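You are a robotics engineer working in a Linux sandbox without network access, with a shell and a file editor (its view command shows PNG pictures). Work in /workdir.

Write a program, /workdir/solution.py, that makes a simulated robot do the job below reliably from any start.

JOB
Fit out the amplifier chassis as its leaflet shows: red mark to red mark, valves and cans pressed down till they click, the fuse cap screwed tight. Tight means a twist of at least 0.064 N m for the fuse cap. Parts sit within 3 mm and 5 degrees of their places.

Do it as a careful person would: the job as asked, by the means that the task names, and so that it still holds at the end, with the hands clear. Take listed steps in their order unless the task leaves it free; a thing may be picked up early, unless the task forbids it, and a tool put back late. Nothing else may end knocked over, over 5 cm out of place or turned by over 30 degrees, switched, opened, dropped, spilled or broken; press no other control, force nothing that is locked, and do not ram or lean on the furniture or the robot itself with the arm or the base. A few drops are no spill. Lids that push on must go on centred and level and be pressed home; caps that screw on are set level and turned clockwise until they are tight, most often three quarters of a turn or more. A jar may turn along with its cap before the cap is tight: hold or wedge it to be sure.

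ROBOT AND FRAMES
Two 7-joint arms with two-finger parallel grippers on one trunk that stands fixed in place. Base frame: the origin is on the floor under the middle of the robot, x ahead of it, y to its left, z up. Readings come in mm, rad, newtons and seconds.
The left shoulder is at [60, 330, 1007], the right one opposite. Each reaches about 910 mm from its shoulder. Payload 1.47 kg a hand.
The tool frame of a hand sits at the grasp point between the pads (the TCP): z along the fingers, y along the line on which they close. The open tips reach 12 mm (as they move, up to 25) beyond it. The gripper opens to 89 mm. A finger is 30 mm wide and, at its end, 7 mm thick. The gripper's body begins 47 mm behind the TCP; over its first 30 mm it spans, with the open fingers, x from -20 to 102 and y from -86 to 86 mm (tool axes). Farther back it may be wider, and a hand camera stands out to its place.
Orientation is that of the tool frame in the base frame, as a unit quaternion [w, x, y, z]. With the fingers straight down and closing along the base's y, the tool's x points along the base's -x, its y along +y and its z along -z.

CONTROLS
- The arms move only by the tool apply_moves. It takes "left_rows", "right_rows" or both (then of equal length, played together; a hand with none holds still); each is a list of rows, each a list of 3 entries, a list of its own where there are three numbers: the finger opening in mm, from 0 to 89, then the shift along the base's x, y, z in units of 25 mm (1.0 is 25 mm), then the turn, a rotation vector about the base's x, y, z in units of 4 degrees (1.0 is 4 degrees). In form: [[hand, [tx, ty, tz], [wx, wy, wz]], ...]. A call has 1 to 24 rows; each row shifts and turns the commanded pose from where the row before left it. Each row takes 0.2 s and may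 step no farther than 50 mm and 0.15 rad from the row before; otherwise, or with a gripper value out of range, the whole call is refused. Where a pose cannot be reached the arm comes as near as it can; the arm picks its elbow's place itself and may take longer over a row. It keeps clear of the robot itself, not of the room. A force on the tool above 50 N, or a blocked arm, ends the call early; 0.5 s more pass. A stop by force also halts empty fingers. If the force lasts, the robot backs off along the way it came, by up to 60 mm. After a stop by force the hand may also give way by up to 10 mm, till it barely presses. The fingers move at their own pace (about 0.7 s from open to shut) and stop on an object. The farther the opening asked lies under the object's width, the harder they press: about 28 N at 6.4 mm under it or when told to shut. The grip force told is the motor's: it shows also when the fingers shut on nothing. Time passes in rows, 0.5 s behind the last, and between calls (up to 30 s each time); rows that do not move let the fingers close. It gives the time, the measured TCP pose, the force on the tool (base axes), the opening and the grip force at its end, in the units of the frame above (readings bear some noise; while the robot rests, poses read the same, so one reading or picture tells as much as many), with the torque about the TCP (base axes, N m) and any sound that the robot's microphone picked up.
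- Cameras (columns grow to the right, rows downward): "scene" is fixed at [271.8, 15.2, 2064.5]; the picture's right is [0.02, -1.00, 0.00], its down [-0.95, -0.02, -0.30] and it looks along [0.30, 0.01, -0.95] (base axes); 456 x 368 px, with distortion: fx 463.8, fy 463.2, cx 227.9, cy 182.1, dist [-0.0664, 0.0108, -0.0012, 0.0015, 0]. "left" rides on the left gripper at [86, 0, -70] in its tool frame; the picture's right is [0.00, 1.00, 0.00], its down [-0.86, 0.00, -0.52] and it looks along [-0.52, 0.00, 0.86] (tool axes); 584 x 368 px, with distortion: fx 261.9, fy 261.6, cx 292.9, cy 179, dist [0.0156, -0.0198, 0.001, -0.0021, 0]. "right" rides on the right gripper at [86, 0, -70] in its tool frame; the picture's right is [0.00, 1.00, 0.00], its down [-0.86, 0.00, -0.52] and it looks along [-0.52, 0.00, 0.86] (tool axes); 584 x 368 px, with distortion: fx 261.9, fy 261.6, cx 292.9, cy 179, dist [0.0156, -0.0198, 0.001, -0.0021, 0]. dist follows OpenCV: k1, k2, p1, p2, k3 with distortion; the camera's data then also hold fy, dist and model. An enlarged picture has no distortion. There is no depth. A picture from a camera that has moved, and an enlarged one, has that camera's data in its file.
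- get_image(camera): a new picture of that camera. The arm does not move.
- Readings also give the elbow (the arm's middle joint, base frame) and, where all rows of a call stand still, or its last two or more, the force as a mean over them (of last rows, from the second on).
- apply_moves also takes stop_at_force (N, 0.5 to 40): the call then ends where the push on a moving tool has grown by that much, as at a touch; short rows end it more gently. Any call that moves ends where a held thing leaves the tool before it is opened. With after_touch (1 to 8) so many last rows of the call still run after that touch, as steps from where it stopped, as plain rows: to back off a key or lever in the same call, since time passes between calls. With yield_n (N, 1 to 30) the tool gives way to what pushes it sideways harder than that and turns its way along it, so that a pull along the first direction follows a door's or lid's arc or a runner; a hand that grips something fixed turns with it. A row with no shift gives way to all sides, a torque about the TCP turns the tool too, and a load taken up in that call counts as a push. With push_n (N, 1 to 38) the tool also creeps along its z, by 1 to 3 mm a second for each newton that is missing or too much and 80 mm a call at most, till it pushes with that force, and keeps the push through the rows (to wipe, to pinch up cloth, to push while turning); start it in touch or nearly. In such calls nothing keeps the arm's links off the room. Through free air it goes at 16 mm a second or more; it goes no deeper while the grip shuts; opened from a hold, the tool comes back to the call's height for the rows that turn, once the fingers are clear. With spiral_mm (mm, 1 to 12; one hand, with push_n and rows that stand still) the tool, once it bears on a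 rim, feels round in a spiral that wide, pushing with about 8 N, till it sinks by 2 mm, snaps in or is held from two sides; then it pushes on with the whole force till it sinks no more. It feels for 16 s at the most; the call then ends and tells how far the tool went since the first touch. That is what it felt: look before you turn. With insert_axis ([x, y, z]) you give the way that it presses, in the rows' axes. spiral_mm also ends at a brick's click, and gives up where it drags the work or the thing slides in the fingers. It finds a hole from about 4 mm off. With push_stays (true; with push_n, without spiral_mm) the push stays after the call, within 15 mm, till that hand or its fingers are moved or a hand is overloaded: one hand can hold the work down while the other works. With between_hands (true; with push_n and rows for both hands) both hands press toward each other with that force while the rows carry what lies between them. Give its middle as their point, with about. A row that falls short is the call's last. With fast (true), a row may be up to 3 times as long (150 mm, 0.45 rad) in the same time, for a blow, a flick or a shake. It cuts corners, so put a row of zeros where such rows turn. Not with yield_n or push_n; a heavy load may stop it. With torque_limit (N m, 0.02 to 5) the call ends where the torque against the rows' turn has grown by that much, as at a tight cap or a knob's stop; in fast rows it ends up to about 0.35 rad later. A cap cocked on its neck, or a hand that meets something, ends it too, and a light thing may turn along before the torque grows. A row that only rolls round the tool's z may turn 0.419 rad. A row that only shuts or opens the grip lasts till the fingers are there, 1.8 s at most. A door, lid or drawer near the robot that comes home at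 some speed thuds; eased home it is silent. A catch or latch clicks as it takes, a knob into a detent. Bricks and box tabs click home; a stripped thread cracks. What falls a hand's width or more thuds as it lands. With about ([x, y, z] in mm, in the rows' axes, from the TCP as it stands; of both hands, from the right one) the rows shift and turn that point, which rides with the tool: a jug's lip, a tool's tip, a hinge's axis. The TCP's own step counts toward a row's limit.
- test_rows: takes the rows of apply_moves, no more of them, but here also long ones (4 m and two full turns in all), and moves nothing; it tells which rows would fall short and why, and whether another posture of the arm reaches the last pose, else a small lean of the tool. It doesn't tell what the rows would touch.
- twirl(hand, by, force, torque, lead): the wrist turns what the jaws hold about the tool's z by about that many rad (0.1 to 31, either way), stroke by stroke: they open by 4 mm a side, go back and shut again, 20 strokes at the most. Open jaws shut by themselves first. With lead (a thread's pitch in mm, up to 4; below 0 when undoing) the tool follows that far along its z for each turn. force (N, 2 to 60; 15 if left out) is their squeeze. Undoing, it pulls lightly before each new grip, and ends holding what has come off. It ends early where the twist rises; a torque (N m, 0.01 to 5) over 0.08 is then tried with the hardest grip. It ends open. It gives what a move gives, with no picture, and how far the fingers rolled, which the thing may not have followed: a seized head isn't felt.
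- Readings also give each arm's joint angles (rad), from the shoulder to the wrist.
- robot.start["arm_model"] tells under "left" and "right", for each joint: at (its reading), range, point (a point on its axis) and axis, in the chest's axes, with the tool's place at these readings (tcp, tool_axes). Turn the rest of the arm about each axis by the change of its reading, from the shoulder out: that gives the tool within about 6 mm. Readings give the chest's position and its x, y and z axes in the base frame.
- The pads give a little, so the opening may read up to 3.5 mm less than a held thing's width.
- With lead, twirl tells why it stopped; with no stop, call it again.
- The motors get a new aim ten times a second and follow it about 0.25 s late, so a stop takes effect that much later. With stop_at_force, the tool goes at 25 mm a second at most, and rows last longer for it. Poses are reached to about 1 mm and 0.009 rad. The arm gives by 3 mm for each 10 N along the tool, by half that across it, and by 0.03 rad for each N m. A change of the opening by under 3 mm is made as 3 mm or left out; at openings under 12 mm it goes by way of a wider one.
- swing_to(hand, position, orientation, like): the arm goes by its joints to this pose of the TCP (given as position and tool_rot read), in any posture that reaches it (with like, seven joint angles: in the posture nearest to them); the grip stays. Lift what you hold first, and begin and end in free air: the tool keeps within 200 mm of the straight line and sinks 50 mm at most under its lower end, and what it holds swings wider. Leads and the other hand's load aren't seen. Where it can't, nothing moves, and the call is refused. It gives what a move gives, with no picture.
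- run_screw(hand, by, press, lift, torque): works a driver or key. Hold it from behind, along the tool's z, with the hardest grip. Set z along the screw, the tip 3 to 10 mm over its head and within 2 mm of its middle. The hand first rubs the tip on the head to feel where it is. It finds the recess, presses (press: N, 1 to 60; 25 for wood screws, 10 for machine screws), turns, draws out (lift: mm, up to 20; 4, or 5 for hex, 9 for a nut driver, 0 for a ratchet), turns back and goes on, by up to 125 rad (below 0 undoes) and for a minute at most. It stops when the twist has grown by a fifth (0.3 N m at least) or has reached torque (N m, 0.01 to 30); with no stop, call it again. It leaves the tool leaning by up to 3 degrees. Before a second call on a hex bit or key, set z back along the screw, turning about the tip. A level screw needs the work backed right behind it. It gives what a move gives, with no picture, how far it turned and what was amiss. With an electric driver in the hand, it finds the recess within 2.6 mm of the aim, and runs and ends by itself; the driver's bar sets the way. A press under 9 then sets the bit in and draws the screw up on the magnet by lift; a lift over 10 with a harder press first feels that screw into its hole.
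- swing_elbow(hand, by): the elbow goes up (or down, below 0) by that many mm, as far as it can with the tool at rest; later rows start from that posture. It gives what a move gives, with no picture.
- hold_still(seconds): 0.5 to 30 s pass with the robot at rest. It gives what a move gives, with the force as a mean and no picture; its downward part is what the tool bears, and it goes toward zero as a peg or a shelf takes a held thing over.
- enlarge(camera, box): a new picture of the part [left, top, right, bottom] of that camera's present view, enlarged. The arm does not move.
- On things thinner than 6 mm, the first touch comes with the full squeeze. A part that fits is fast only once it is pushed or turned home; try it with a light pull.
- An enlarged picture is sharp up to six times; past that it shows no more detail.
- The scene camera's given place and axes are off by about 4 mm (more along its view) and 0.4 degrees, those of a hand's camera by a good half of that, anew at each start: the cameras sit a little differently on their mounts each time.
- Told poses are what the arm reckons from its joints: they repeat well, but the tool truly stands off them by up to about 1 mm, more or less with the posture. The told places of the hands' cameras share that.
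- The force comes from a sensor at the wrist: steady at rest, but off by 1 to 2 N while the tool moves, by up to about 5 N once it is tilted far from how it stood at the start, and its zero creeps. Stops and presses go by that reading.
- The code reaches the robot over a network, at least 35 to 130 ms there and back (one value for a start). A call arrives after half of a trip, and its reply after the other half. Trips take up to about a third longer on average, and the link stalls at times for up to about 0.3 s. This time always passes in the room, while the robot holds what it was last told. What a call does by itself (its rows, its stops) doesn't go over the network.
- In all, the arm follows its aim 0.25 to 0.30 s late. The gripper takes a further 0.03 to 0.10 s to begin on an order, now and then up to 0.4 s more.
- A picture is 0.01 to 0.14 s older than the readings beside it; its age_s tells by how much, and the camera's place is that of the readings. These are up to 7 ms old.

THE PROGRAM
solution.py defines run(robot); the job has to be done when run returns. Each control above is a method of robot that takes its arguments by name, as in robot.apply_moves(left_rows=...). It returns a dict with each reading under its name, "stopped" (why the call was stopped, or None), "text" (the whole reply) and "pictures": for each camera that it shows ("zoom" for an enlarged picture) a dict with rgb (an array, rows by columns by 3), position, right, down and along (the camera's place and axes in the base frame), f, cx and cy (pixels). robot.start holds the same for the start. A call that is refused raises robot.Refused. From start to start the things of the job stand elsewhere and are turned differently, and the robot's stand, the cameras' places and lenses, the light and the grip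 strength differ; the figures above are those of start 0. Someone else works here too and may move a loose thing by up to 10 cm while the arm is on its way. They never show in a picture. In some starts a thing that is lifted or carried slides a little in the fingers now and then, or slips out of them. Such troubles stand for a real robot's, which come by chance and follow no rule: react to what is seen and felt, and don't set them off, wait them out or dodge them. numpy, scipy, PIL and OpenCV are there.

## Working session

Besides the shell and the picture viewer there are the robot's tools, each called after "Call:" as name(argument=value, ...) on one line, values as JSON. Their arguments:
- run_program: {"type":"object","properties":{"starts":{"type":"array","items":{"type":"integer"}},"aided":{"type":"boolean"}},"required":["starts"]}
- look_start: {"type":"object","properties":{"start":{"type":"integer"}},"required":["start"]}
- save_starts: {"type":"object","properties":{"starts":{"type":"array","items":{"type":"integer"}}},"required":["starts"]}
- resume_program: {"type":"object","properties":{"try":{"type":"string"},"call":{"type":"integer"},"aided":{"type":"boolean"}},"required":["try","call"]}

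Start 0 reads:
clock: 0.0
left_position: [469.2, 645.0, 1034.6]
left_tool_rot: [0.0, 0.0, 1.0, 0.0]
left_wrist_force: [0.0, 0.0, 0.0]
left_moment: [0.0, 0.0, 0.0]
left_finger_gap: 88.8
left_finger_force: 0.0
left_joint angles: [-0.438, 0.131, -0.236, 1.693, 0.031, 1.321, 2.463]
left_elbow: [134.8, 378.8, 1291.0]
right_position: [326.1, -629.1, 1107.4]
right_tool_rot: [0.0, 0.0, 1.0, 0.0]
right_wrist_force: [0.0, 0.0, 0.0]
right_moment: [0.0, 0.0, 0.0]
right_finger_gap: 88.8
right_finger_force: 0.0
right_joint angles: [-0.504, -0.267, -0.284, 1.902, -0.073, 1.497, 2.368]
right_elbow: [28.0, -328.9, 1302.8]
chest position: [0.1, 0.2, 1006.9]
chest axes: [[1.0, -0.0004, 0.0], [0.0004, 1.0, 0.0], [0.0, 0.0, 1.0]]
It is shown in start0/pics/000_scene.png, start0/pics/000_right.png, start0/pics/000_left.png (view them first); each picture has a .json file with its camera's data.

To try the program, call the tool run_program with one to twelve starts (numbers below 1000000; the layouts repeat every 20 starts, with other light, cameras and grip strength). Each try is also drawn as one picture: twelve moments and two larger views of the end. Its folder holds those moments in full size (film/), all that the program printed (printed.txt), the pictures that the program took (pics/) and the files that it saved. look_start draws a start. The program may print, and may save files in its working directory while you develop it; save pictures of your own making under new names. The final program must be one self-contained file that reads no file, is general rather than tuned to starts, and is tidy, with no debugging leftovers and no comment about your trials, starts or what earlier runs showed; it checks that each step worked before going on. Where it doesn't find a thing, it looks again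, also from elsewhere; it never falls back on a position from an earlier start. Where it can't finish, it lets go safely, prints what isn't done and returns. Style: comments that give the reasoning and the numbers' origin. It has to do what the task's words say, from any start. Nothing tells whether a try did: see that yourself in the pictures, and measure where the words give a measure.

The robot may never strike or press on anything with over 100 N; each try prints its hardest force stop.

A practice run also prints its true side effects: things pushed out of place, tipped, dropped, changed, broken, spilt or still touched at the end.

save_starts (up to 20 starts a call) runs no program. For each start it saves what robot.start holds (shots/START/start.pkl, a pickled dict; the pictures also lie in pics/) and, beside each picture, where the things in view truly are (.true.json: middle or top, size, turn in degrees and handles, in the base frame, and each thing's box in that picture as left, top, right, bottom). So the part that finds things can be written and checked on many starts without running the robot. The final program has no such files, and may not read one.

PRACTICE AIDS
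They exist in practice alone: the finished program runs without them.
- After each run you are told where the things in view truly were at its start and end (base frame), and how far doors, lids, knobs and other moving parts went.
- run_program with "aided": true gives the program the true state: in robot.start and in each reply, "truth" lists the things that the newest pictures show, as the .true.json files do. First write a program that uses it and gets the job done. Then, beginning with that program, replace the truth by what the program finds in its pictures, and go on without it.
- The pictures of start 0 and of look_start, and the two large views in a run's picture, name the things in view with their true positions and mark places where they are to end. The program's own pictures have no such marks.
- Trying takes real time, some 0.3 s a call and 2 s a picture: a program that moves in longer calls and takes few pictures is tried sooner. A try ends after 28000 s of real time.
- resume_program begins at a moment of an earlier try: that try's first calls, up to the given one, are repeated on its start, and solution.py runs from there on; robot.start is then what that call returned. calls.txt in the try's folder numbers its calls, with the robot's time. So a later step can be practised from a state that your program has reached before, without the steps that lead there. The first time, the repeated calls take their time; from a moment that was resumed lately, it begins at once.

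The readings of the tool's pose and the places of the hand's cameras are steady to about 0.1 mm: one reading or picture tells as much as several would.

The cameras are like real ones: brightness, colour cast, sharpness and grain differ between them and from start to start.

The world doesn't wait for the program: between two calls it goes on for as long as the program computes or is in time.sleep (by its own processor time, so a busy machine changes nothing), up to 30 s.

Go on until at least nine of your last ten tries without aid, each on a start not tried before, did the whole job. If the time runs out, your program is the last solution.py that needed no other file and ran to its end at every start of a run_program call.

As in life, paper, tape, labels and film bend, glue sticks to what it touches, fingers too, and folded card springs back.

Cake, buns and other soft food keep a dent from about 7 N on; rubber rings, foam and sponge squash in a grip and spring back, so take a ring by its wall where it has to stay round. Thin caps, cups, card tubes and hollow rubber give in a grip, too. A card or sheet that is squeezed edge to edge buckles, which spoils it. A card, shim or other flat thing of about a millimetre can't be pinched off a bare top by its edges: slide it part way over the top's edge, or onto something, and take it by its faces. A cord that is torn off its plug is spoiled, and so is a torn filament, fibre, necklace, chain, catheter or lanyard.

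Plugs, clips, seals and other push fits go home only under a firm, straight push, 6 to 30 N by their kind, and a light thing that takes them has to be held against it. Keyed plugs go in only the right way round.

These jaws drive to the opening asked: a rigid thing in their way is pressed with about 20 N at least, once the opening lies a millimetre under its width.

```bash
cd /workdir; ls -laR . | head -50; cat start0/pics/*.json; nproc; free -g; python3 -V
```

```text
.:
total 16
drwxr-xr-x  4 agent agent 4096 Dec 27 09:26 .
drwxr-xr-x 22 root  root  4096 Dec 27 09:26 ..
drwxr-xr-x  2 agent agent 4096 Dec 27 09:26 pics
drwxr-xr-x  3 agent agent 4096 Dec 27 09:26 start0

./pics:
total 8
drwxr-xr-x 2 agent agent 4096 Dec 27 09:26 .
drwxr-xr-x 4 agent agent 4096 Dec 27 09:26 ..

./start0:
total 12
drwxr-xr-x 3 agent agent 4096 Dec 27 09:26 .
drwxr-xr-x 4 agent agent 4096 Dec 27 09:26 ..
drwxr-xr-x 2 agent agent 4096 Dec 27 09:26 pics

./start0/pics:
total 792
drwxr-xr-x 2 agent agent   4096 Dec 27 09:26 .
drwxr-xr-x 3 agent agent   4096 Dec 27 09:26 ..
-rw-r--r-- 1 agent agent    271 Jan  1  1970 000_left.json
-rw-r--r-- 1 agent agent 322427 Jan  1  1970 000_left.png
-rw-r--r-- 1 agent agent    272 Jan  1  1970 000_right.json
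-rw-r--r-- 1 agent agent 241445 Jan  1  1970 000_right.png
-rw-r--r-- 1 agent agent    272 Jan  1  1970 000_scene.json
-rw-r--r-- 1 agent agent 224554 Jan  1  1970 000_scene.png
{"position": [382.9, 645.3, 1105.6], "right": [0.0004, 1.0, 0.0005], "down": [0.8567, -0.0005, 0.5157], "along": [0.5157, 0.0002, -0.8567], "f": 261.9, "cx": 292.9, "cy": 179.0, "fy": 261.6, "dist": [0.0156, -0.0198, 0.001, -0.0021, 0], "model": "radial", "age_s": 0.022}{"position": [241.4, -630.2, 1178.2], "right": [0.0012, 1.0, 0.0005], "down": [0.8563, -0.0013, 0.5165], "along": [0.5165, -0.0002, -0.8563], "f": 261.9, "cx": 292.9, "cy": 179.0, "fy": 261.6, "dist": [0.0156, -0.0198, 0.001, -0.0021, 0], "model": "radial", "age_s": 0.02}{"position": [271.8, 15.2, 2064.5], "right": [0.022, -0.9998, 0.0], "down": [-0.9525, -0.021, -0.3038], "along": [0.3037, 0.0067, -0.9527], "f": 463.8, "cx": 227.9, "cy": 182.1, "fy": 463.2, "dist": [-0.0664, 0.0108, -0.0012, 0.0015, 0], "model": "radial", "age_s": 0.042}2
               total        used        free      shared  buff/cache   available
Mem:               3           0           3           0           0           3
Swap:              0           0           0
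Python 3.13.15
```

View /workdir/start0/pics/000_scene.png

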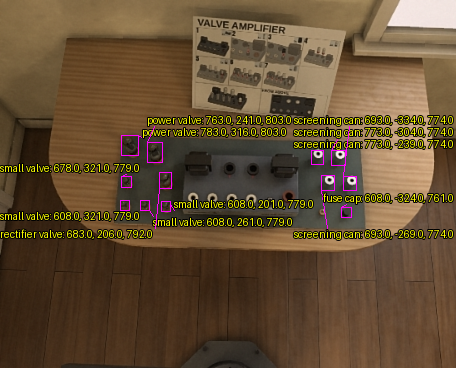

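View /workdir/start0/pics/000_right.png

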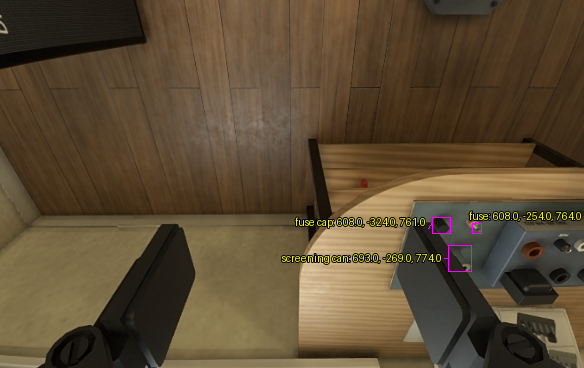

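View /workdir/start0/pics/000_left.png

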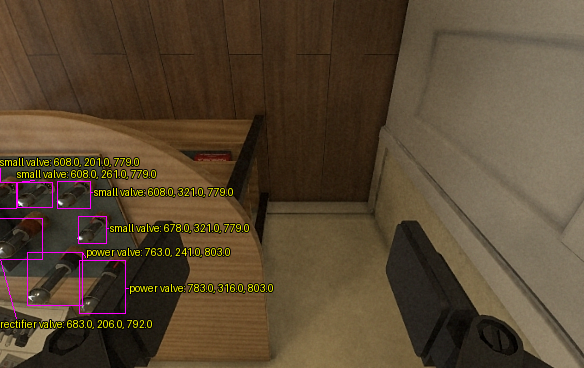

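Call:
save_starts(starts=[0,1,2,3,4,5,6,7,8,9,10,11,12,13,14,15,16,17,18,19])

```text
shots/0: start.pkl, pics/000_scene.true.json, pics/000_right.true.json, pics/000_left.true.json
shots/1: start.pkl, pics/000_scene.true.json, pics/000_right.true.json, pics/000_left.true.json
shots/2: start.pkl, pics/000_scene.true.json, pics/000_right.true.json, pics/000_left.true.json
shots/3: start.pkl, pics/000_scene.true.json, pics/000_right.true.json, pics/000_left.true.json
shots/4: start.pkl, pics/000_scene.true.json, pics/000_right.true.json, pics/000_left.true.json
shots/5: start.pkl, pics/000_scene.true.json, pics/000_right.true.json, pics/000_left.true.json
shots/6: start.pkl, pics/000_scene.true.json, pics/000_right.true.json, pics/000_left.true.json
shots/7: start.pkl, pics/000_scene.true.json, pics/000_right.true.json, pics/000_left.true.json
shots/8: start.pkl, pics/000_scene.true.json, pics/000_right.true.json, pics/000_left.true.json
shots/9: start.pkl, pics/000_scene.true.json, pics/000_right.true.json, pics/000_left.true.json
shots/10: start.pkl, pics/000_scene.true.json, pics/000_right.true.json, pics/000_left.true.json
shots/11: start.pkl, pics/000_scene.true.json, pics/000_right.true.json, pics/000_left.true.json
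shots/12: start.pkl, pics/000_scene.true.json, pics/000_right.true.json, pics/000_left.true.json
shots/13: start.pkl, pics/000_scene.true.json, pics/000_right.true.json, pics/000_left.true.json
shots/14: start.pkl, pics/000_scene.true.json, pics/000_right.true.json, pics/000_left.true.json
shots/15: start.pkl, pics/000_scene.true.json, pics/000_right.true.json, pics/000_left.true.json
shots/16: start.pkl, pics/000_scene.true.json, pics/000_right.true.json, pics/000_left.true.json
shots/17: start.pkl, pics/000_scene.true.json, pics/000_right.true.json, pics/000_left.true.json
shots/18: start.pkl, pics/000_scene.true.json, pics/000_right.true.json, pics/000_left.true.json
shots/19: start.pkl, pics/000_scene.true.json, pics/000_right.true.json, pics/000_left.true.json
```

Call:
look_start(start=1)

```text
clock: 0.0
left_position: [468.8, 645.4, 1033.1]
left_tool_rot: [0.0, 0.0, 1.0, 0.0]
left_wrist_force: [0.0, 0.0, 0.0]
left_moment: [0.0, 0.0, 0.0]
left_finger_gap: 88.9
left_finger_force: 0.1
left_joint angles: [-0.438, 0.131, -0.236, 1.698, 0.031, 1.316, 2.461]
left_elbow: [135.0, 379.0, 1290.9]
right_position: [326.1, -629.1, 1122.9]
right_tool_rot: [-0.001, 0.001, 1.0, 0.001]
right_wrist_force: [0.0, 0.0, 0.0]
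right_moment: [0.0, 0.0, 0.0]
right_finger_gap: 88.9
right_finger_force: 0.0
right_joint angles: [-0.604, -0.25, -0.202, 1.848, -0.051, 1.541, 2.346]
right_elbow: [35.0, -326.2, 1303.8]
chest position: [-0.0, -0.1, 1006.9]
chest axes: [[1.0, 0.0, 0.0], [0.0, 1.0, 0.0], [0.0, 0.0, 1.0]]
pictures: runs/002_start1/pics/000_scene.png, runs/002_start1/pics/000_right.png, runs/002_start1/pics/000_left.png
```

```bash
cd /workdir; python3 -c "
import json
print(json.dumps(json.load(open('shots/0/pics/000_scene.true.json')),indent=None)[:8000])
import pickle
s=pickle.load(open('shots/0/start.pkl','rb'))
for k,v in s.items():
    if k!='pictures': print(k, repr(v)[:3000])
for k,v in s['pictures'].items(): print(k,{a:(b if a!='rgb' else b.shape) for a,b in v.items()})
"; ls -R shots/0; pip list 2>/dev/null
```

```text
{"time_s": 0.0, "things": [{"name": "fuse", "centre": [608.0, -254.0, 764.0], "size": [6.0, 6.0, 32.0], "yaw": -90.0, "tilt": 0, "foot_top_z": [748.0, 780.0]}, {"name": "small valve", "centre": [608.0, 321.0, 779.0], "size": [21.0, 21.0, 56.0], "yaw": -90.0, "tilt": 0, "foot_top_z": [751.0, 807.0], "box": [120, 200, 129, 210]}, {"name": "small valve", "centre": [608.0, 261.0, 779.0], "size": [21.0, 21.0, 56.0], "yaw": -50.0, "tilt": 0, "foot_top_z": [751.0, 807.0], "box": [140, 200, 149, 210]}, {"name": "small valve", "centre": [608.0, 201.0, 779.0], "size": [21.0, 21.0, 56.0], "yaw": -125.0, "tilt": 0, "foot_top_z": [751.0, 807.0], "box": [161, 201, 170, 211]}, {"name": "small valve", "centre": [678.0, 321.0, 779.0], "size": [21.0, 21.0, 56.0], "yaw": -75.0, "tilt": 0, "foot_top_z": [751.0, 807.0], "box": [121, 176, 131, 187]}, {"name": "screening can", "centre": [773.0, -239.0, 774.0], "size": [27.0, 27.0, 53.0], "yaw": -90.0, "tilt": 0, "foot_top_z": [748.0, 801.0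], "box": [311, 150, 323, 164]}, {"name": "screening can", "centre": [773.0, -304.0, 774.0], "size": [27.0, 27.0, 53.0], "yaw": -90.0, "tilt": 0, "foot_top_z": [748.0, 801.0], "box": [331, 150, 345, 165]}, {"name": "screening can", "centre": [693.0, -269.0, 774.0], "size": [27.0, 27.0, 53.0], "yaw": -90.0, "tilt": 0, "foot_top_z": [748.0, 801.0], "box": [321, 175, 334, 190]}, {"name": "screening can", "centre": [693.0, -334.0, 774.0], "size": [27.0, 27.0, 53.0], "yaw": -90.0, "tilt": 0, "foot_top_z": [748.0, 801.0], "box": [343, 176, 356, 190]}, {"name": "power valve", "centre": [783.0, 316.0, 803.0], "size": [32.0, 32.0, 103.0], "yaw": -120.0, "tilt": 0, "foot_top_z": [752.0, 855.0], "box": [121, 135, 138, 155]}, {"name": "power valve", "centre": [763.0, 241.0, 803.0], "size": [32.0, 32.0, 103.0], "yaw": -65.0, "tilt": 0, "foot_top_z": [752.0, 855.0], "box": [147, 142, 162, 162]}, {"name": "rectifier valve", "centre": [683.0, 206.0, 792.0], "size": [30.0, 30.0, 81.0], "yaw": -45.0, "tilt": 0, "foot_top_z": [752.0, 833.0], "box": [159, 172, 171, 188]}, {"name": "fuse cap", "centre": [608.0, -324.0, 761.0], "size": [23.0, 23.0, 26.0], "yaw": -90.0, "tilt": 0, "foot_top_z": [748.0, 774.0], "box": [341, 207, 351, 217]}]}
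stopped None
text 'clock: 0.0\nleft_position: [469.2, 645.0, 1034.6]\nleft_tool_rot: [0.0, 0.0, 1.0, 0.0]\nleft_wrist_force: [0.0, 0.0, 0.0]\nleft_moment: [0.0, 0.0, 0.0]\nleft_finger_gap: 88.8\nleft_finger_force: 0.0\nleft_joint angles: [-0.438, 0.131, -0.236, 1.693, 0.031, 1.321, 2.463]\nleft_elbow: [134.8, 378.8, 1291.0]\nright_position: [326.1, -629.1, 1107.4]\nright_tool_rot: [0.0, 0.0, 1.0, 0.0]\nright_wrist_force: [0.0, 0.0, 0.0]\nright_moment: [0.0, 0.0, 0.0]\nright_finger_gap: 88.8\nright_finger_force: 0.0\nright_joint angles: [-0.504, -0.267, -0.284, 1.902, -0.073, 1.497, 2.368]\nright_elbow: [28.0, -328.9, 1302.8]\nchest position: [0.1, 0.2, 1006.9]\nchest axes: [[1.0, -0.0004, 0.0], [0.0004, 1.0, 0.0], [0.0, 0.0, 1.0]]'
clock 0.0
left_position [469.2, 645.0, 1034.6]
left_tool_rot [0.0, 0.0, 1.0, 0.0]
left_wrist_force [0.0, 0.0, 0.0]
left_moment [0.0, 0.0, 0.0]
left_finger_gap 88.8
left_finger_force 0.0
left_joint angles [-0.438, 0.131, -0.236, 1.693, 0.031, 1.321, 2.463]
left_elbow [134.8, 378.8, 1291.0]
right_position [326.1, -629.1, 1107.4]
right_tool_rot [0.0, 0.0, 1.0, 0.0]
right_wrist_force [0.0, 0.0, 0.0]
right_moment [0.0, 0.0, 0.0]
right_finger_gap 88.8
right_finger_force 0.0
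right_joint angles [-0.504, -0.267, -0.284, 1.902, -0.073, 1.497, 2.368]
right_elbow [28.0, -328.9, 1302.8]
chest position [0.1, 0.2, 1006.9]
chest axes [[1.0, -0.0004, 0.0], [0.0004, 1.0, 0.0], [0.0, 0.0, 1.0]]
arm_model {'left': {'at': [-0.43755, 0.1309, -0.23597, 1.69297, 0.03072, 1.32174, 2.46283], 'range': [[-3.05433, 3.05433], [-2.02458, 2.05949], [-3.05433, 3.05433], [-0.05236, 3.15905], [-3.05433, 3.05433], [-1.65806, 3.10669], [-3.05433, 3.05433]], 'point': [[60.0, 330.0, 0.0], [60.0, 330.0, 0.0], [94.7, 346.2, 290.5], [135.3, 378.8, 283.8], [409.9, 597.4, 274.3], [409.9, 597.4, 274.3], [469.0, 645.2, 177.3]], 'axis': [[0.0, 0.0, -1.0], [-0.4237, 0.9058, 0.0], [-0.1183, -0.0553, -0.9914], [-0.6219, 0.7825, 0.0305], [-0.7539, -0.6088, 0.2469], [-0.6281, 0.7781, 0.0008], [0.0008, -0.0004, 1.0]], 'slides': [False, False, False, False, False, False, False], 'tcp': [468.9, 645.2, 27.5], 'tool_axes': [[-1.0, -0.0004, 0.0008], [-0.0004, 1.0, 0.0004], [-0.0008, 0.0004, -1.0]]}, 'right': {'at': [-0.50457, -0.26634, -0.28484, 1.90171, -0.074, 1.49662, 2.36754], 'range': [[-3.05433, 3.05433], [-2.02458, 2.05949], [-3.05433, 3.05433], [-0.05236, 3.15905], [-3.05433, 3.05433], [-1.65806, 3.10669], [-3.05433, 3.05433]], 'point': [[60.0, -330.0, 0.0], [60.0, -330.0, 0.0], [-7.5, -292.7, 282.7], [27.9, -329.1, 295.9], [272.2, -576.1, 347.5], [272.2, -576.1, 347.5], [326.5, -629.1, 250.4]], 'axis': [[0.0, 0.0, 1.0], [0.4834, 0.8754, 0.0], [-0.2305, 0.1273, 0.9647], [0.7012, 0.7091, 0.074], [0.713, -0.6972, -0.0746], [0.6992, 0.7149, 0.0003], [-0.0002, 0.0006, -1.0]], 'slides': [False, False, False, False, False, False, False], 'tcp': [326.5, -629.1, 100.6], 'tool_axes': [[-1.0, 0.0003, 0.0002], [0.0003, 1.0, 0.0006], [-0.0002, 0.0006, -1.0]]}}
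scene {'position': array([ 271.8,   15.2, 2064.5]), 'right': array([ 0.022 , -0.9998,  0.    ]), 'down': array([-0.9525, -0.021 , -0.3038]), 'along': array([ 0.3037,  0.0067, -0.9527]), 'f': 463.8, 'cx': 227.9, 'cy': 182.1, 'fy': 463.2, 'dist': array([-0.0664,  0.0108, -0.0012,  0.0015,  0.    ]), 'model': 'radial', 'age_s': 0.042, 'rgb': (368, 456, 3)}
right {'position': array([ 241.4, -630.2, 1178.2]), 'right': array([1.2e-03, 1.0e+00, 5.0e-04]), 'down': array([ 0.8563, -0.0013,  0.5165]), 'along': array([ 5.165e-01, -2.000e-04, -8.563e-01]), 'f': 261.9, 'cx': 292.9, 'cy': 179.0, 'fy': 261.6, 'dist': array([ 0.0156, -0.0198,  0.001 , -0.0021,  0.    ]), 'model': 'radial', 'age_s': 0.02, 'rgb': (368, 584, 3)}
left {'position': array([ 382.9,  645.3, 1105.6]), 'right': array([4.e-04, 1.e+00, 5.e-04]), 'down': array([ 8.567e-01, -5.000e-04,  5.157e-01]), 'along': array([ 5.157e-01,  2.000e-04, -8.567e-01]), 'f': 261.9, 'cx': 292.9, 'cy': 179.0, 'fy': 261.6, 'dist': array([ 0.0156, -0.0198,  0.001 , -0.0021,  0.    ]), 'model': 'radial', 'age_s': 0.022, 'rgb': (368, 584, 3)}
shots/0:
pics
start.pkl

shots/0/pics:
000_left.json
000_left.png
000_left.true.json
000_right.json
000_right.png
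000_right.true.json
000_scene.json
000_scene.png
000_scene.true.json
```

```bash
cd /workdir; python3 -c "
import pickle,numpy as np
from PIL import Image
ims=[pickle.load(open(f'shots/{i}/start.pkl','rb'))['pictures']['scene']['rgb'] for i in range(20)]
Image.fromarray(np.vstack([np.hstack(ims[r*4:r*4+4]) for r in range(3)])).save('pics/m1.png')
Image.fromarray(np.vstack([np.hstack(ims[r*4:r*4+4]) for r in range(3,5)])).save('pics/m2.png')
"
```

```text
(no output)
```

View /workdir/pics/m1.png

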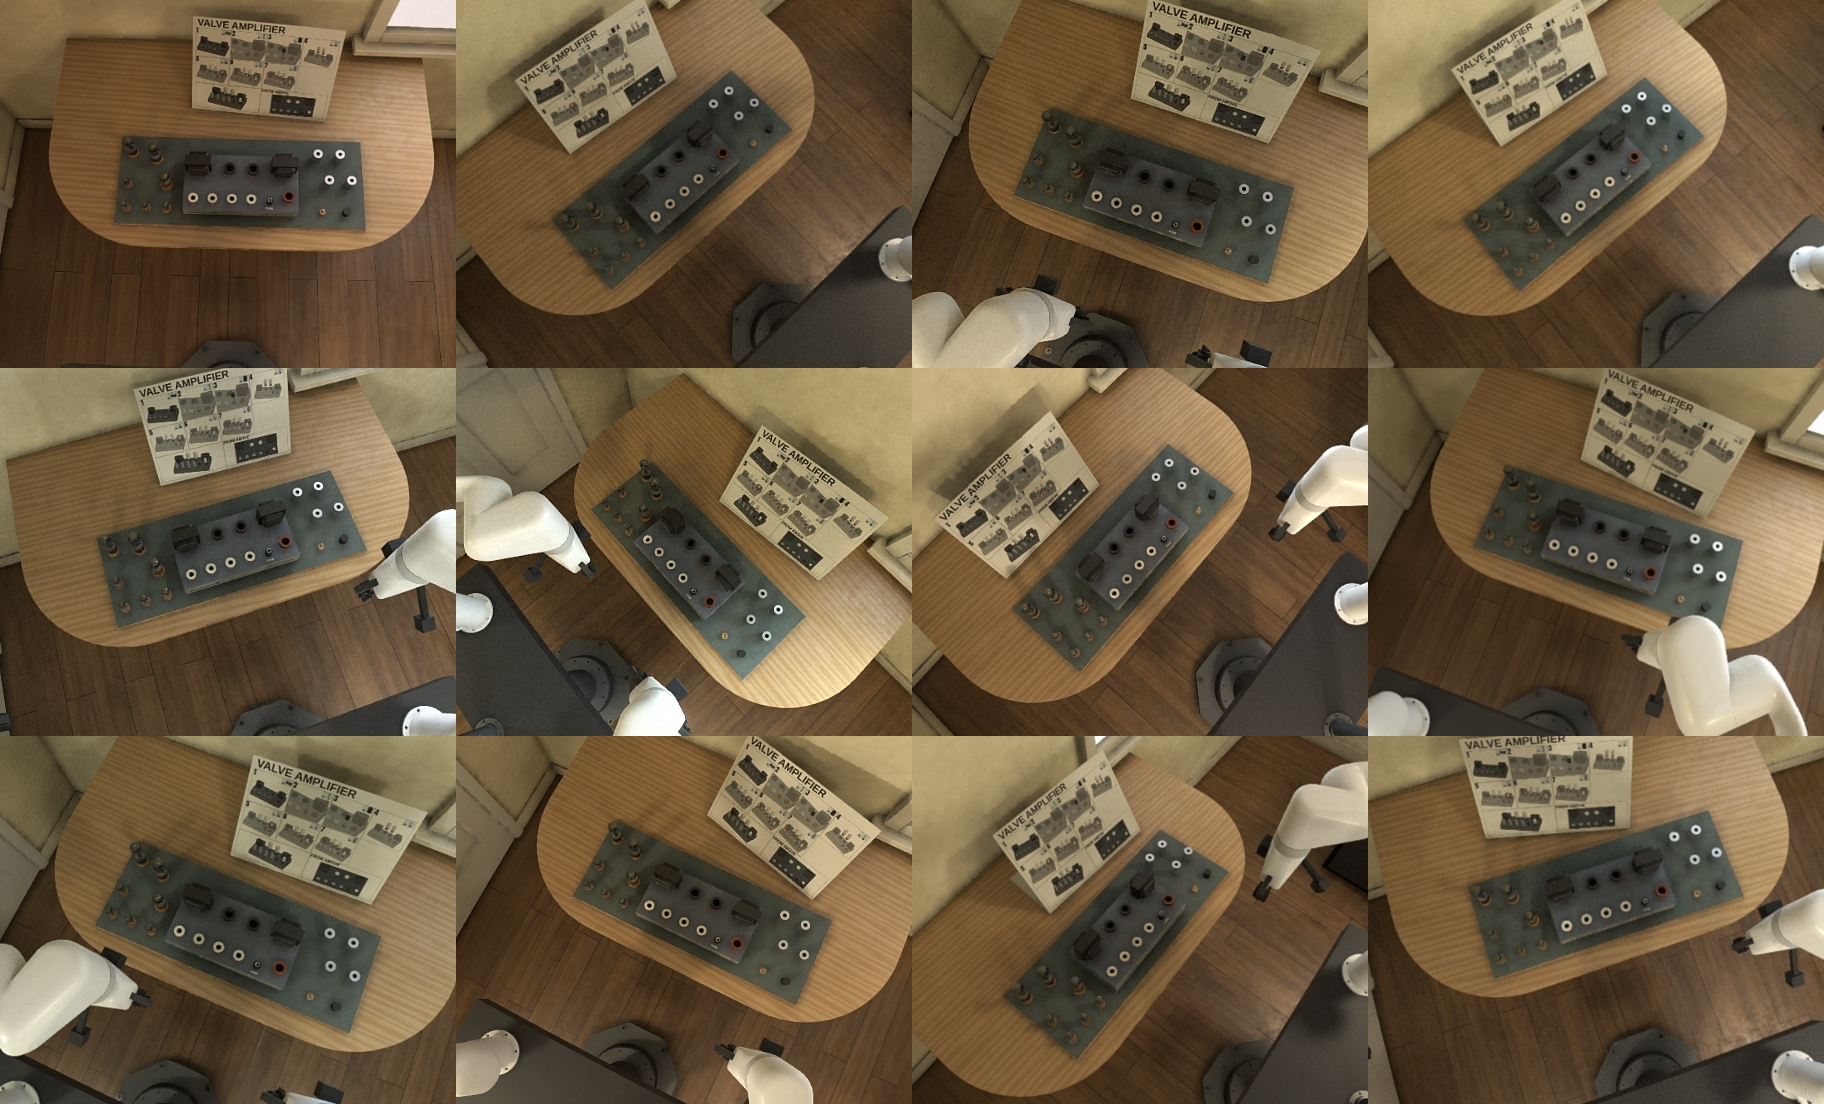

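View /workdir/pics/m2.png

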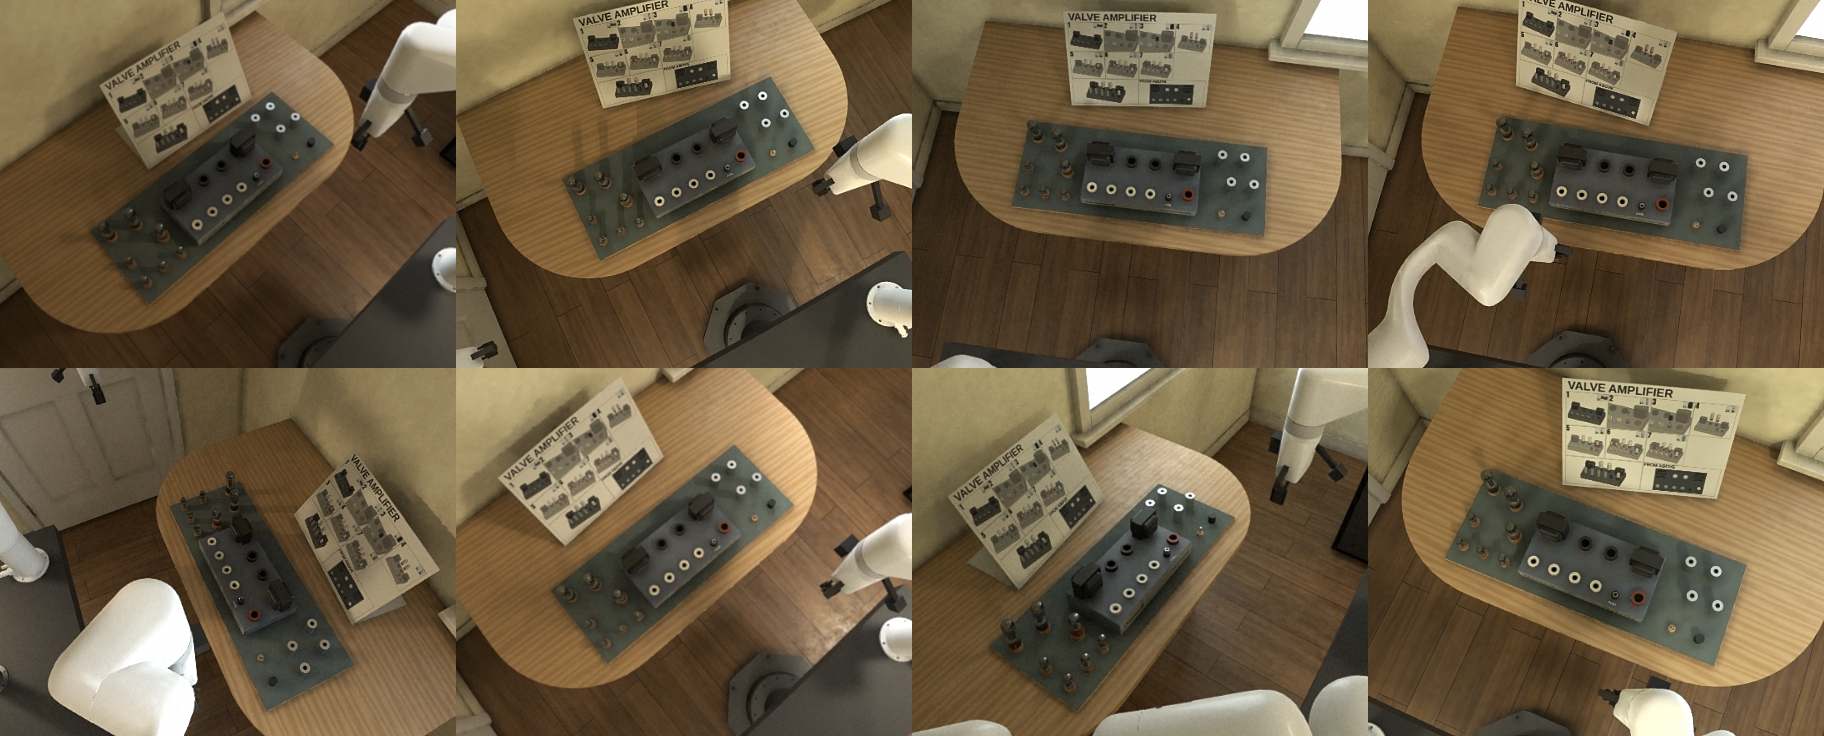

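```bash
cd /workdir; python3 -c "
import json,pickle
for i in range(20):
    s=pickle.load(open(f'shots/{i}/start.pkl','rb'))
    print(i,s['left_position'],s['right_position'],s['pictures']['scene']['position'],s['pictures']['scene']['f'],s['pictures']['left']['f'],s['chest position'], s['left_tool_rot'],s['right_tool_rot'])
    t=json.load(open(f'shots/{i}/pics/000_scene.true.json'))['things']
    print('   ',' '.join(f\"{x['name'][:2]}{x['name'][-1]}({x['centre'][0]:.0f},{x['centre'][1]:.0f},{x['foot_top_z'][0]:.0f},{x['yaw']:.0f})\" for x in t))
"
cat > solution.py <<'E'
from PIL import Image
def run(robot):
    for i,b in enumerate([[185,10,345,125],[190,28,270,90],[262,36,342,96],[190,78,335,122],[175,140,305,220],[110,130,190,220],[295,140,375,225]]):
        r=robot.enlarge(camera='scene',box=b)
        z=r['pictures']['zoom']
        print({k:(v if k!='rgb' else v.shape) for k,v in z.items()})
        print(r['text'], list(r))
E
```

```text
0 [469.2, 645.0, 1034.6] [326.1, -629.1, 1107.4] [ 271.8   15.2 2064.5] 463.8 261.9 [0.1, 0.2, 1006.9] [0.0, 0.0, 1.0, 0.0] [0.0, 0.0, 1.0, 0.0]
    fue(608,-254,748,-90) sme(608,321,751,-90) sme(608,261,751,-50) sme(608,201,751,-125) sme(678,321,751,-75) scn(773,-239,748,-90) scn(773,-304,748,-90) scn(693,-269,748,-90) scn(693,-334,748,-90) poe(783,316,752,-120) poe(763,241,752,-65) ree(683,206,752,-45) fup(608,-324,748,-90)
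1 [468.8, 645.4, 1033.1] [326.1, -629.1, 1122.9] [ 403.4  214.3 2086.5] 455.7 261.9 [-0.0, -0.1, 1006.9] [0.0, 0.0, 1.0, 0.0] [-0.001, 0.001, 1.0, 0.001]
    fue(608,-254,748,-90) sme(608,321,751,-90) sme(608,261,751,-50) sme(608,201,751,-125) sme(678,321,751,-75) scn(773,-239,748,-90) scn(773,-304,748,-90) scn(693,-269,748,-90) scn(693,-334,748,-90) poe(783,316,752,-120) poe(763,241,752,-65) ree(683,206,752,-45) fup(608,-324,748,-90)
2 [382.7, 81.3, 1073.1] [394.3, -242.2, 1107.9] [ 508.3  -48.4 1780.8] 377.5 261.9 [0.1, -0.2, 1006.8] [0.0, 0.002, 1.0, 0.0] [0.0, -0.003, 1.0, -0.003]
    fue(608,-254,748,-90) sme(608,321,751,-90) sme(608,261,751,-50) sme(608,201,751,-125) sme(678,321,751,-75) scn(773,-239,748,-90) scn(773,-304,748,-90) scn(693,-269,748,-90) scn(693,-334,748,-90) poe(783,316,752,-120) poe(763,241,752,-65) ree(683,206,752,-45) fup(608,-324,748,-90) ams(678,-14,748,-90)
3 [469.4, 644.8, 1057.1] [326.0, -629.4, 1023.3] [ 364.9  235.1 2054. ] 451.2 261.9 [0.2, -0.1, 1007.0] [0.0, 0.0, 1.0, 0.0] [0.0, 0.0, 1.0, 0.001]
    fue(608,-254,748,-90) sme(608,321,751,-90) sme(608,261,751,-50) sme(608,201,751,-125) sme(678,321,751,-75) scn(773,-239,748,-90) scn(773,-304,748,-90) scn(693,-269,748,-90) scn(693,-334,748,-90) poe(783,316,752,-120) poe(763,241,752,-65) ree(683,206,752,-45) fup(608,-324,748,-90)
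4 [377.3, 574.4, 1070.9] [400.5, -232.2, 1093.2] [ 297.6  123.8 1882.3] 420.0 261.9 [-0.0, 0.0, 1007.0] [0.0, 0.001, 1.0, 0.0] [0.0, 0.001, 1.0, 0.0]
    fue(608,-254,748,-90) sme(608,321,751,-90) sme(608,261,751,-50) sme(608,201,751,-125) sme(678,321,751,-75) scn(773,-239,748,-90) scn(773,-304,748,-90) scn(693,-269,748,-90) scn(693,-334,748,-90) poe(783,316,752,-120) poe(763,241,752,-65) ree(683,206,752,-45) fup(608,-324,748,-90)
5 [446.6, 121.7, 1037.8] [394.4, -243.3, 1077.0] [ 495.2 -203.2 1790.3] 334.3 261.9 [0.2, -0.2, 1007.0] [0.0, 0.0, 1.0, 0.0] [-0.001, 0.0, 1.0, 0.001]
    fue(608,-254,748,-90) sme(608,321,751,-90) sme(608,261,751,-50) sme(608,201,751,-125) sme(678,321,751,-75) scn(773,-239,748,-90) scn(773,-304,748,-90) scn(693,-269,748,-90) scn(693,-334,748,-90) poe(783,316,752,-120) poe(763,241,752,-65) ree(683,206,752,-45) fup(608,-324,748,-90) ams(678,-14,748,-90) amd(698,-14,740,-90)
6 [468.7, 645.0, 1116.8] [393.6, -243.6, 1070.8] [ 450.6  213.8 1928.1] 395.1 261.9 [0.0, -0.1, 1007.0] [0.0, 0.001, 1.0, -0.001] [0.0, 0.0, 1.0, 0.0]
    fue(608,-254,748,-90) sme(608,321,751,-90) sme(608,261,751,-50) sme(608,201,751,-125) sme(678,321,751,-75) scn(773,-239,748,-90) scn(773,-304,748,-90) scn(693,-269,748,-90) scn(693,-334,748,-90) poe(783,316,752,-120) poe(763,241,752,-65) ree(683,206,752,-45) fup(608,-324,748,-90)
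7 [377.0, 574.4, 1107.4] [416.4, -203.7, 1080.0] [ 333.3  -95.3 1879.8] 414.0 261.9 [-0.0, 0.1, 1006.9] [0.0, 0.0, 1.0, 0.0] [0.003, 0.003, 1.0, -0.001]
    fue(608,-254,748,-90) sme(608,321,751,-90) sme(608,261,751,-50) sme(608,201,751,-125) sme(678,321,751,-75) scn(773,-239,748,-90) scn(773,-304,748,-90) scn(693,-269,748,-90) scn(693,-334,748,-90) poe(783,316,752,-120) poe(763,241,752,-65) ree(683,206,752,-45) fup(608,-324,748,-90) ams(678,-14,748,-90)
8 [443.5, 132.9, 1048.3] [384.3, -258.2, 1076.7] [ 469.3  -81.8 1792.5] 393.8 261.9 [-0.0, -0.2, 1007.0] [0.0, 0.0, 1.0, 0.0] [0.0, 0.001, 1.0, -0.001]
    fue(608,-254,748,-90) sme(608,321,751,-90) sme(608,261,751,-50) sme(608,201,751,-125) sme(678,321,751,-75) scn(773,-239,748,-90) scn(773,-304,748,-90) scn(693,-269,748,-90) scn(693,-334,748,-90) poe(783,316,752,-120) poe(763,241,752,-65) ree(683,206,752,-45) fup(608,-324,748,-90) ams(678,-14,748,-90) amd(698,-14,740,-90)
9 [469.1, 644.9, 1116.4] [385.8, -255.7, 1096.7] [ 451.5  -73.8 1907.4] 398.8 261.9 [0.1, -0.1, 1006.9] [-0.001, 0.0, 1.0, 0.0] [0.0, 0.001, 1.0, -0.001]
    fue(608,-254,748,-90) sme(608,321,751,-90) sme(608,261,751,-50) sme(608,201,751,-125) sme(678,321,751,-75) scn(773,-239,748,-90) scn(773,-304,748,-90) scn(693,-269,748,-90) scn(693,-334,748,-90) poe(783,316,752,-120) poe(763,241,752,-65) ree(683,206,752,-45) fup(608,-324,748,-90)
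10 [377.3, 574.3, 1106.0] [411.6, -211.9, 1064.6] [ 355.9  359.1 1876. ] 415.3 261.9 [-0.0, 0.1, 1007.1] [0.0, 0.001, 1.0, -0.001] [0.0, 0.001, 1.0, 0.0]
    fue(608,-254,748,-90) sme(608,321,751,-90) sme(608,261,751,-50) sme(608,201,751,-125) sme(678,321,751,-75) scn(773,-239,748,-90) scn(773,-304,748,-90) scn(693,-269,748,-90) scn(693,-334,748,-90) poe(783,316,752,-120) poe(763,241,752,-65) ree(683,206,752,-45) fup(608,-324,748,-90) ams(678,-14,748,-90)
11 [468.8, 645.5, 1018.7] [431.4, -254.3, 1037.4] [ 430.6  117.5 1905.4] 424.5 261.9 [0.1, -0.0, 1006.9] [0.0, 0.0, 1.0, 0.0] [0.0, 0.0, 1.0, 0.0]
    fue(608,-254,748,-90) sme(608,321,751,-90) sme(608,261,751,-50) sme(608,201,751,-125) sme(678,321,751,-75) scn(773,-239,748,-90) scn(773,-304,748,-90) scn(693,-269,748,-90) scn(693,-334,748,-90) poe(783,316,752,-120) poe(763,241,752,-65) ree(683,206,752,-45) fup(608,-324,748,-90) ams(678,-14,748,-90)
12 [469.3, 644.8, 1046.3] [441.7, -245.5, 1108.2] [ 300.5  310.4 1857.5] 411.3 261.9 [0.0, -0.1, 1006.9] [0.0, 0.001, 1.0, 0.0] [-0.001, 0.001, 1.0, 0.001]
    fue(608,-254,748,-90) sme(608,321,751,-90) sme(608,261,751,-50) sme(608,201,751,-125) sme(678,321,751,-75) scn(773,-239,748,-90) scn(773,-304,748,-90) scn(693,-269,748,-90) scn(693,-334,748,-90) poe(783,316,752,-120) poe(763,241,752,-65) ree(683,206,752,-45) fup(608,-324,748,-90)
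13 [468.8, 645.3, 1023.9] [445.3, -226.5, 1111.8] [ 439.5  143.7 1910.5] 389.8 261.9 [-0.1, -0.2, 1007.1] [0.0, 0.0, 1.0, 0.0] [0.0, 0.0, 1.0, 0.0]
    fue(608,-254,748,-90) sme(608,321,751,-90) sme(608,261,751,-50) sme(608,201,751,-125) sme(678,321,751,-75) scn(773,-239,748,-90) scn(773,-304,748,-90) scn(693,-269,748,-90) scn(693,-334,748,-90) poe(783,316,752,-120) poe(763,241,752,-65) ree(683,206,752,-45) fup(608,-324,748,-90)
14 [469.0, 644.6, 1016.5] [326.2, -629.1, 1060.4] [ 241.3  -52.8 2043.7] 463.8 261.9 [-0.1, 0.1, 1007.1] [0.0, 0.0, 1.0, -0.001] [0.0, 0.0, 1.0, 0.0]
    fue(608,-254,748,-90) sme(608,321,751,-90) sme(608,261,751,-50) sme(608,201,751,-125) sme(678,321,751,-75) scn(773,-239,748,-90) scn(773,-304,748,-90) scn(693,-269,748,-90) scn(693,-334,748,-90) poe(783,316,752,-120) poe(763,241,752,-65) ree(683,206,752,-45) fup(608,-324,748,-90)
15 [446.2, 123.3, 1028.9] [326.2, -629.3, 1067.4] [ 363.6  -26.  1945.7] 439.9 261.9 [-0.0, 0.1, 1006.9] [0.0, 0.001, 1.0, 0.0] [0.0, 0.0, 1.0, 0.0]
    fue(608,-254,748,-90) sme(608,321,751,-90) sme(608,261,751,-50) sme(608,201,751,-125) sme(678,321,751,-75) scn(773,-239,748,-90) scn(773,-304,748,-90) scn(693,-269,748,-90) scn(693,-334,748,-90) poe(783,316,752,-120) poe(763,241,752,-65) ree(683,206,752,-45) fup(608,-324,748,-90) ams(678,-14,748,-90) amd(698,-14,740,-90)
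16 [469.4, 644.5, 1055.4] [412.4, -269.8, 1125.9] [ 440.  -419.8 1728.3] 347.9 261.9 [0.1, 0.1, 1007.0] [-0.001, 0.0, 1.0, 0.0] [0.0, -0.001, 1.0, 0.0]
    fue(608,-254,748,-90) sme(608,321,751,-90) sme(608,261,751,-50) sme(608,201,751,-125) sme(678,321,751,-75) scn(773,-239,748,-90) scn(773,-304,748,-90) scn(693,-269,748,-90) scn(693,-334,748,-90) poe(783,316,752,-120) poe(763,241,752,-65) ree(683,206,752,-45) fup(608,-324,748,-90)
17 [377.0, 574.8, 1080.0] [347.3, -182.2, 1109.3] [ 435.8  167.6 1922.9] 404.5 261.9 [0.0, -0.1, 1007.1] [0.0, 0.0, 1.0, 0.0] [0.001, 0.0, 1.0, 0.0]
    fue(608,-254,748,-90) sme(608,321,751,-90) sme(608,261,751,-50) sme(608,201,751,-125) sme(678,321,751,-75) scn(773,-239,748,-90) scn(773,-304,748,-90) scn(693,-269,748,-90) scn(693,-334,748,-90) poe(783,316,752,-120) poe(763,241,752,-65) ree(683,206,752,-45) fup(608,-324,748,-90)
18 [469.4, 645.3, 1022.2] [403.0, -228.0, 1049.1] [ 217.3  601.2 1706.4] 456.9 261.9 [0.1, 0.0, 1006.8] [0.0, 0.0, 1.0, 0.0] [0.001, 0.0, 1.0, 0.0]
    fue(608,-254,748,-90) sme(608,321,751,-90) sme(608,261,751,-50) sme(608,201,751,-125) sme(678,321,751,-75) scn(773,-239,748,-90) scn(773,-304,748,-90) scn(693,-269,748,-90) scn(693,-334,748,-90) poe(783,316,752,-120) poe(763,241,752,-65) ree(683,206,752,-45) fup(608,-324,748,-90) ams(678,-14,748,-90)
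19 [376.7, 574.3, 1068.0] [404.5, -225.0, 1030.8] [ 413.1 -132.7 1905.2] 463.8 261.9 [0.1, -0.0, 1007.0] [-0.002, 0.002, 1.0, 0.002] [0.0, 0.001, 1.0, 0.0]
    fue(608,-254,748,-90) sme(608,321,751,-90) sme(608,261,751,-50) sme(608,201,751,-125) sme(678,321,751,-75) scn(773,-239,748,-90) scn(773,-304,748,-90) scn(693,-269,748,-90) scn(693,-334,748,-90) poe(783,316,752,-120) poe(763,241,752,-65) ree(683,206,752,-45) fup(608,-324,748,-90) ams(678,-14,748,-90)
```

Call:
run_program(starts=[0], aided=true)

```text
start 0: the program ran to its end; ended at 1 s after 7 calls; force stops 0; side effects: none; picture: runs/003_start0/film.png
truly, at the start (base frame, mm): fuse middle [608.0, -254.0, 764.0], turned -90.0 degrees; small valve middle [608.0, 321.0, 779.0], turned -90.0 degrees; small valve middle [608.0, 261.0, 779.0], turned -50.0 degrees; small valve middle [608.0, 201.0, 779.0], turned -125.0 degrees; small valve middle [678.0, 321.0, 779.0], turned -75.0 degrees; screening can middle [773.0, -239.0, 774.0], turned -90.0 degrees; screening can middle [773.0, -304.0, 774.0], turned -90.0 degrees; screening can middle [693.0, -269.0, 774.0], turned -90.0 degrees; screening can middle [693.0, -334.0, 774.0], turned -90.0 degrees; power valve middle [783.0, 316.0, 803.0], turned -120.0 degrees; power valve middle [763.0, 241.0, 803.0], turned -65.0 degrees; rectifier valve middle [683.0, 206.0, 792.0], turned -45.0 degrees; fuse cap middle [608.0, -324.0, 761.0], turned -90.0 degrees
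truly, at the end (base frame, mm): fuse middle [608.0, -254.0, 764.0], turned -90.0 degrees; small valve middle [608.0, 321.0, 779.0], turned -90.0 degrees; small valve middle [608.0, 261.0, 779.0], turned -50.0 degrees; small valve middle [608.0, 201.0, 779.0], turned -125.0 degrees; small valve middle [678.0, 321.0, 779.0], turned -75.0 degrees; screening can middle [773.0, -239.0, 774.0], turned -90.0 degrees; screening can middle [773.0, -304.0, 774.0], turned -90.0 degrees; screening can middle [693.0, -269.0, 774.0], turned -90.0 degrees; screening can middle [693.0, -334.0, 774.0], turned -90.0 degrees; power valve middle [783.0, 316.0, 803.0], turned -120.0 degrees; power valve middle [763.0, 241.0, 803.0], turned -65.0 degrees; rectifier valve middle [683.0, 206.0, 792.0], turned -45.0 degrees; fuse cap middle [608.0, -324.0, 761.0], turned -90.0 degrees
 3)}
2.82 times; it has an f, cx and cy of its own ['stopped', 'text', '2.82 times; it has an f, cx and cy of its own', 'truth', 'pictures']
{'position': array([ 271.8,   15.2, 2064.5]), 'right': array([ 0.022 , -0.9998,  0.    ]), 'down': array([-0.9525, -0.021 , -0.3038]), 'along': array([ 0.3037,  0.0067, -0.9527]), 'f': 2624.6, 'cx': 216.3, 'cy': 887.2, 'age_s': 0.021, 'rgb': (373, 456, 3)}
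5.66 times; it has an f, cx and cy of its own ['stopped', 'text', '5.66 times; it has an f, cx and cy of its own', 'truth', 'pictures']
{'position': array([ 271.8,   15.2, 2064.5]), 'right': array([ 0.022 , -0.9998,  0.    ]), 'down': array([-0.9525, -0.021 , -0.3038]), 'along': array([ 0.3037,  0.0067, -0.9527]), 'f': 2613.7, 'cx': -192.5, 'cy': 845.2, 'age_s': 0.031, 'rgb': (373, 456, 3)}
5.64 times; it has an f, cx and cy of its own ['stopped', 'text', '5.64 times; it has an f, cx and cy of its own', 'truth', 'pictures']
{'position': array([ 271.8,   15.2, 2064.5]), 'right': array([ 0.022 , -0.9998,  0.    ]), 'down': array([-0.9525, -0.021 , -0.3038]), 'along': array([ 0.3037,  0.0067, -0.9527]), 'f': 1451.7, 'cx': 119.0, 'cy': 444.4, 'age_s': 0.027, 'rgb': (373, 456, 3)}
3.13 times; it has an f, cx and cy of its own ['stopped', 'text', '3.13 times; it has an f, cx and cy of its own', 'truth', 'pictures']
{'position': array([ 271.8,   15.2, 2064.5]), 'right': array([ 0.022 , -0.9998,  0.    ]), 'down': array([-0.9525, -0.021 , -0.3038]), 'along': array([ 0.3037,  0.0067, -0.9527]), 'f': 1623.3, 'cx': 185.6, 'cy': 193.3, 'age_s': 0.047, 'rgb': (373, 456, 3)}
3.50 times; it has an f, cx and cy of its own ['stopped', 'text', '3.50 times; it has an f, cx and cy of its own', 'truth', 'pictures']
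{'position': array([ 271.8,   15.2, 2064.5]), 'right': array([ 0.022 , -0.9998,  0.    ]), 'down': array([-0.9525, -0.021 , -0.3038]), 'along': array([ 0.3037,  0.0067, -0.9527]), 'f': 1906.4, 'cx': 549.7, 'cy': 215.2, 'age_s': 0.024, 'rgb': (373, 456, 3)}
4.11 times; it has an f, cx and cy of its own ['stopped', 'text', '4.11 times; it has an f, cx and cy of its own', 'truth', 'pictures']
{'position': array([ 271.8,   15.2, 2064.5]), 'right': array([ 0.022 , -0.9998,  0.    ]), 'down': array([-0.9525, -0.021 , -0.3038]), 'along': array([ 0.3037,  0.0067, -0.9527]), 'f': 2018.3, 'cx': -240.4, 'cy': 184.1, 'age_s': 0.04, 'rgb': (373, 456, 3)}
4.35 times; it has an f, cx and cy of its own ['stopped', 'text', '4.35 times; it has an f, cx and cy of its own', 'truth', 'pictures']
```

```bash
cd /workdir; ls -R runs/003_start0; cat runs/003_start0/calls.txt; python3 -c "
import numpy as np,glob
from PIL import Image
fs=sorted(glob.glob('runs/003_start0/pics/*zoom*.png'));print(fs)
ims=[np.array(Image.open(f).convert('RGB').resize((912,746),Image.LANCZOS)) for f in fs]
Image.fromarray(np.vstack([np.hstack(ims[0:2]),np.hstack(ims[2:4])])).save('pics/m1.png')
Image.fromarray(np.vstack([np.hstack(ims[4:6]),np.hstack([ims[6],ims[6]*0])])).save('pics/m2.png')
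"
```

```text
runs/003_start0:
calls.txt
film
film.png
pics
printed.txt
solution.py

runs/003_start0/film:
00_0s.png
01_0s.png
02_0s.png
03_0s.png
04_0s.png
05_0s.png
06_1s.png
07_1s.png
08_1s.png
09_1s.png
10_1s.png
11_1s.png

runs/003_start0/pics:
000_left.json
000_left.png
000_right.json
000_right.png
000_scene.json
000_scene.png
001_zoom.json
001_zoom.png
002_zoom.json
002_zoom.png
003_zoom.json
003_zoom.png
004_zoom.json
004_zoom.png
005_zoom.json
005_zoom.png
006_zoom.json
006_zoom.png
007_zoom.json
007_zoom.png
1 0.1 s enlarge
2 0.3 s enlarge
3 0.4 s enlarge
4 0.5 s enlarge
5 0.6 s enlarge
6 0.8 s enlarge
7 0.9 s enlarge
['runs/003_start0/pics/001_zoom.png', 'runs/003_start0/pics/002_zoom.png', 'runs/003_start0/pics/003_zoom.png', 'runs/003_start0/pics/004_zoom.png', 'runs/003_start0/pics/005_zoom.png', 'runs/003_start0/pics/006_zoom.png', 'runs/003_start0/pics/007_zoom.png']
```

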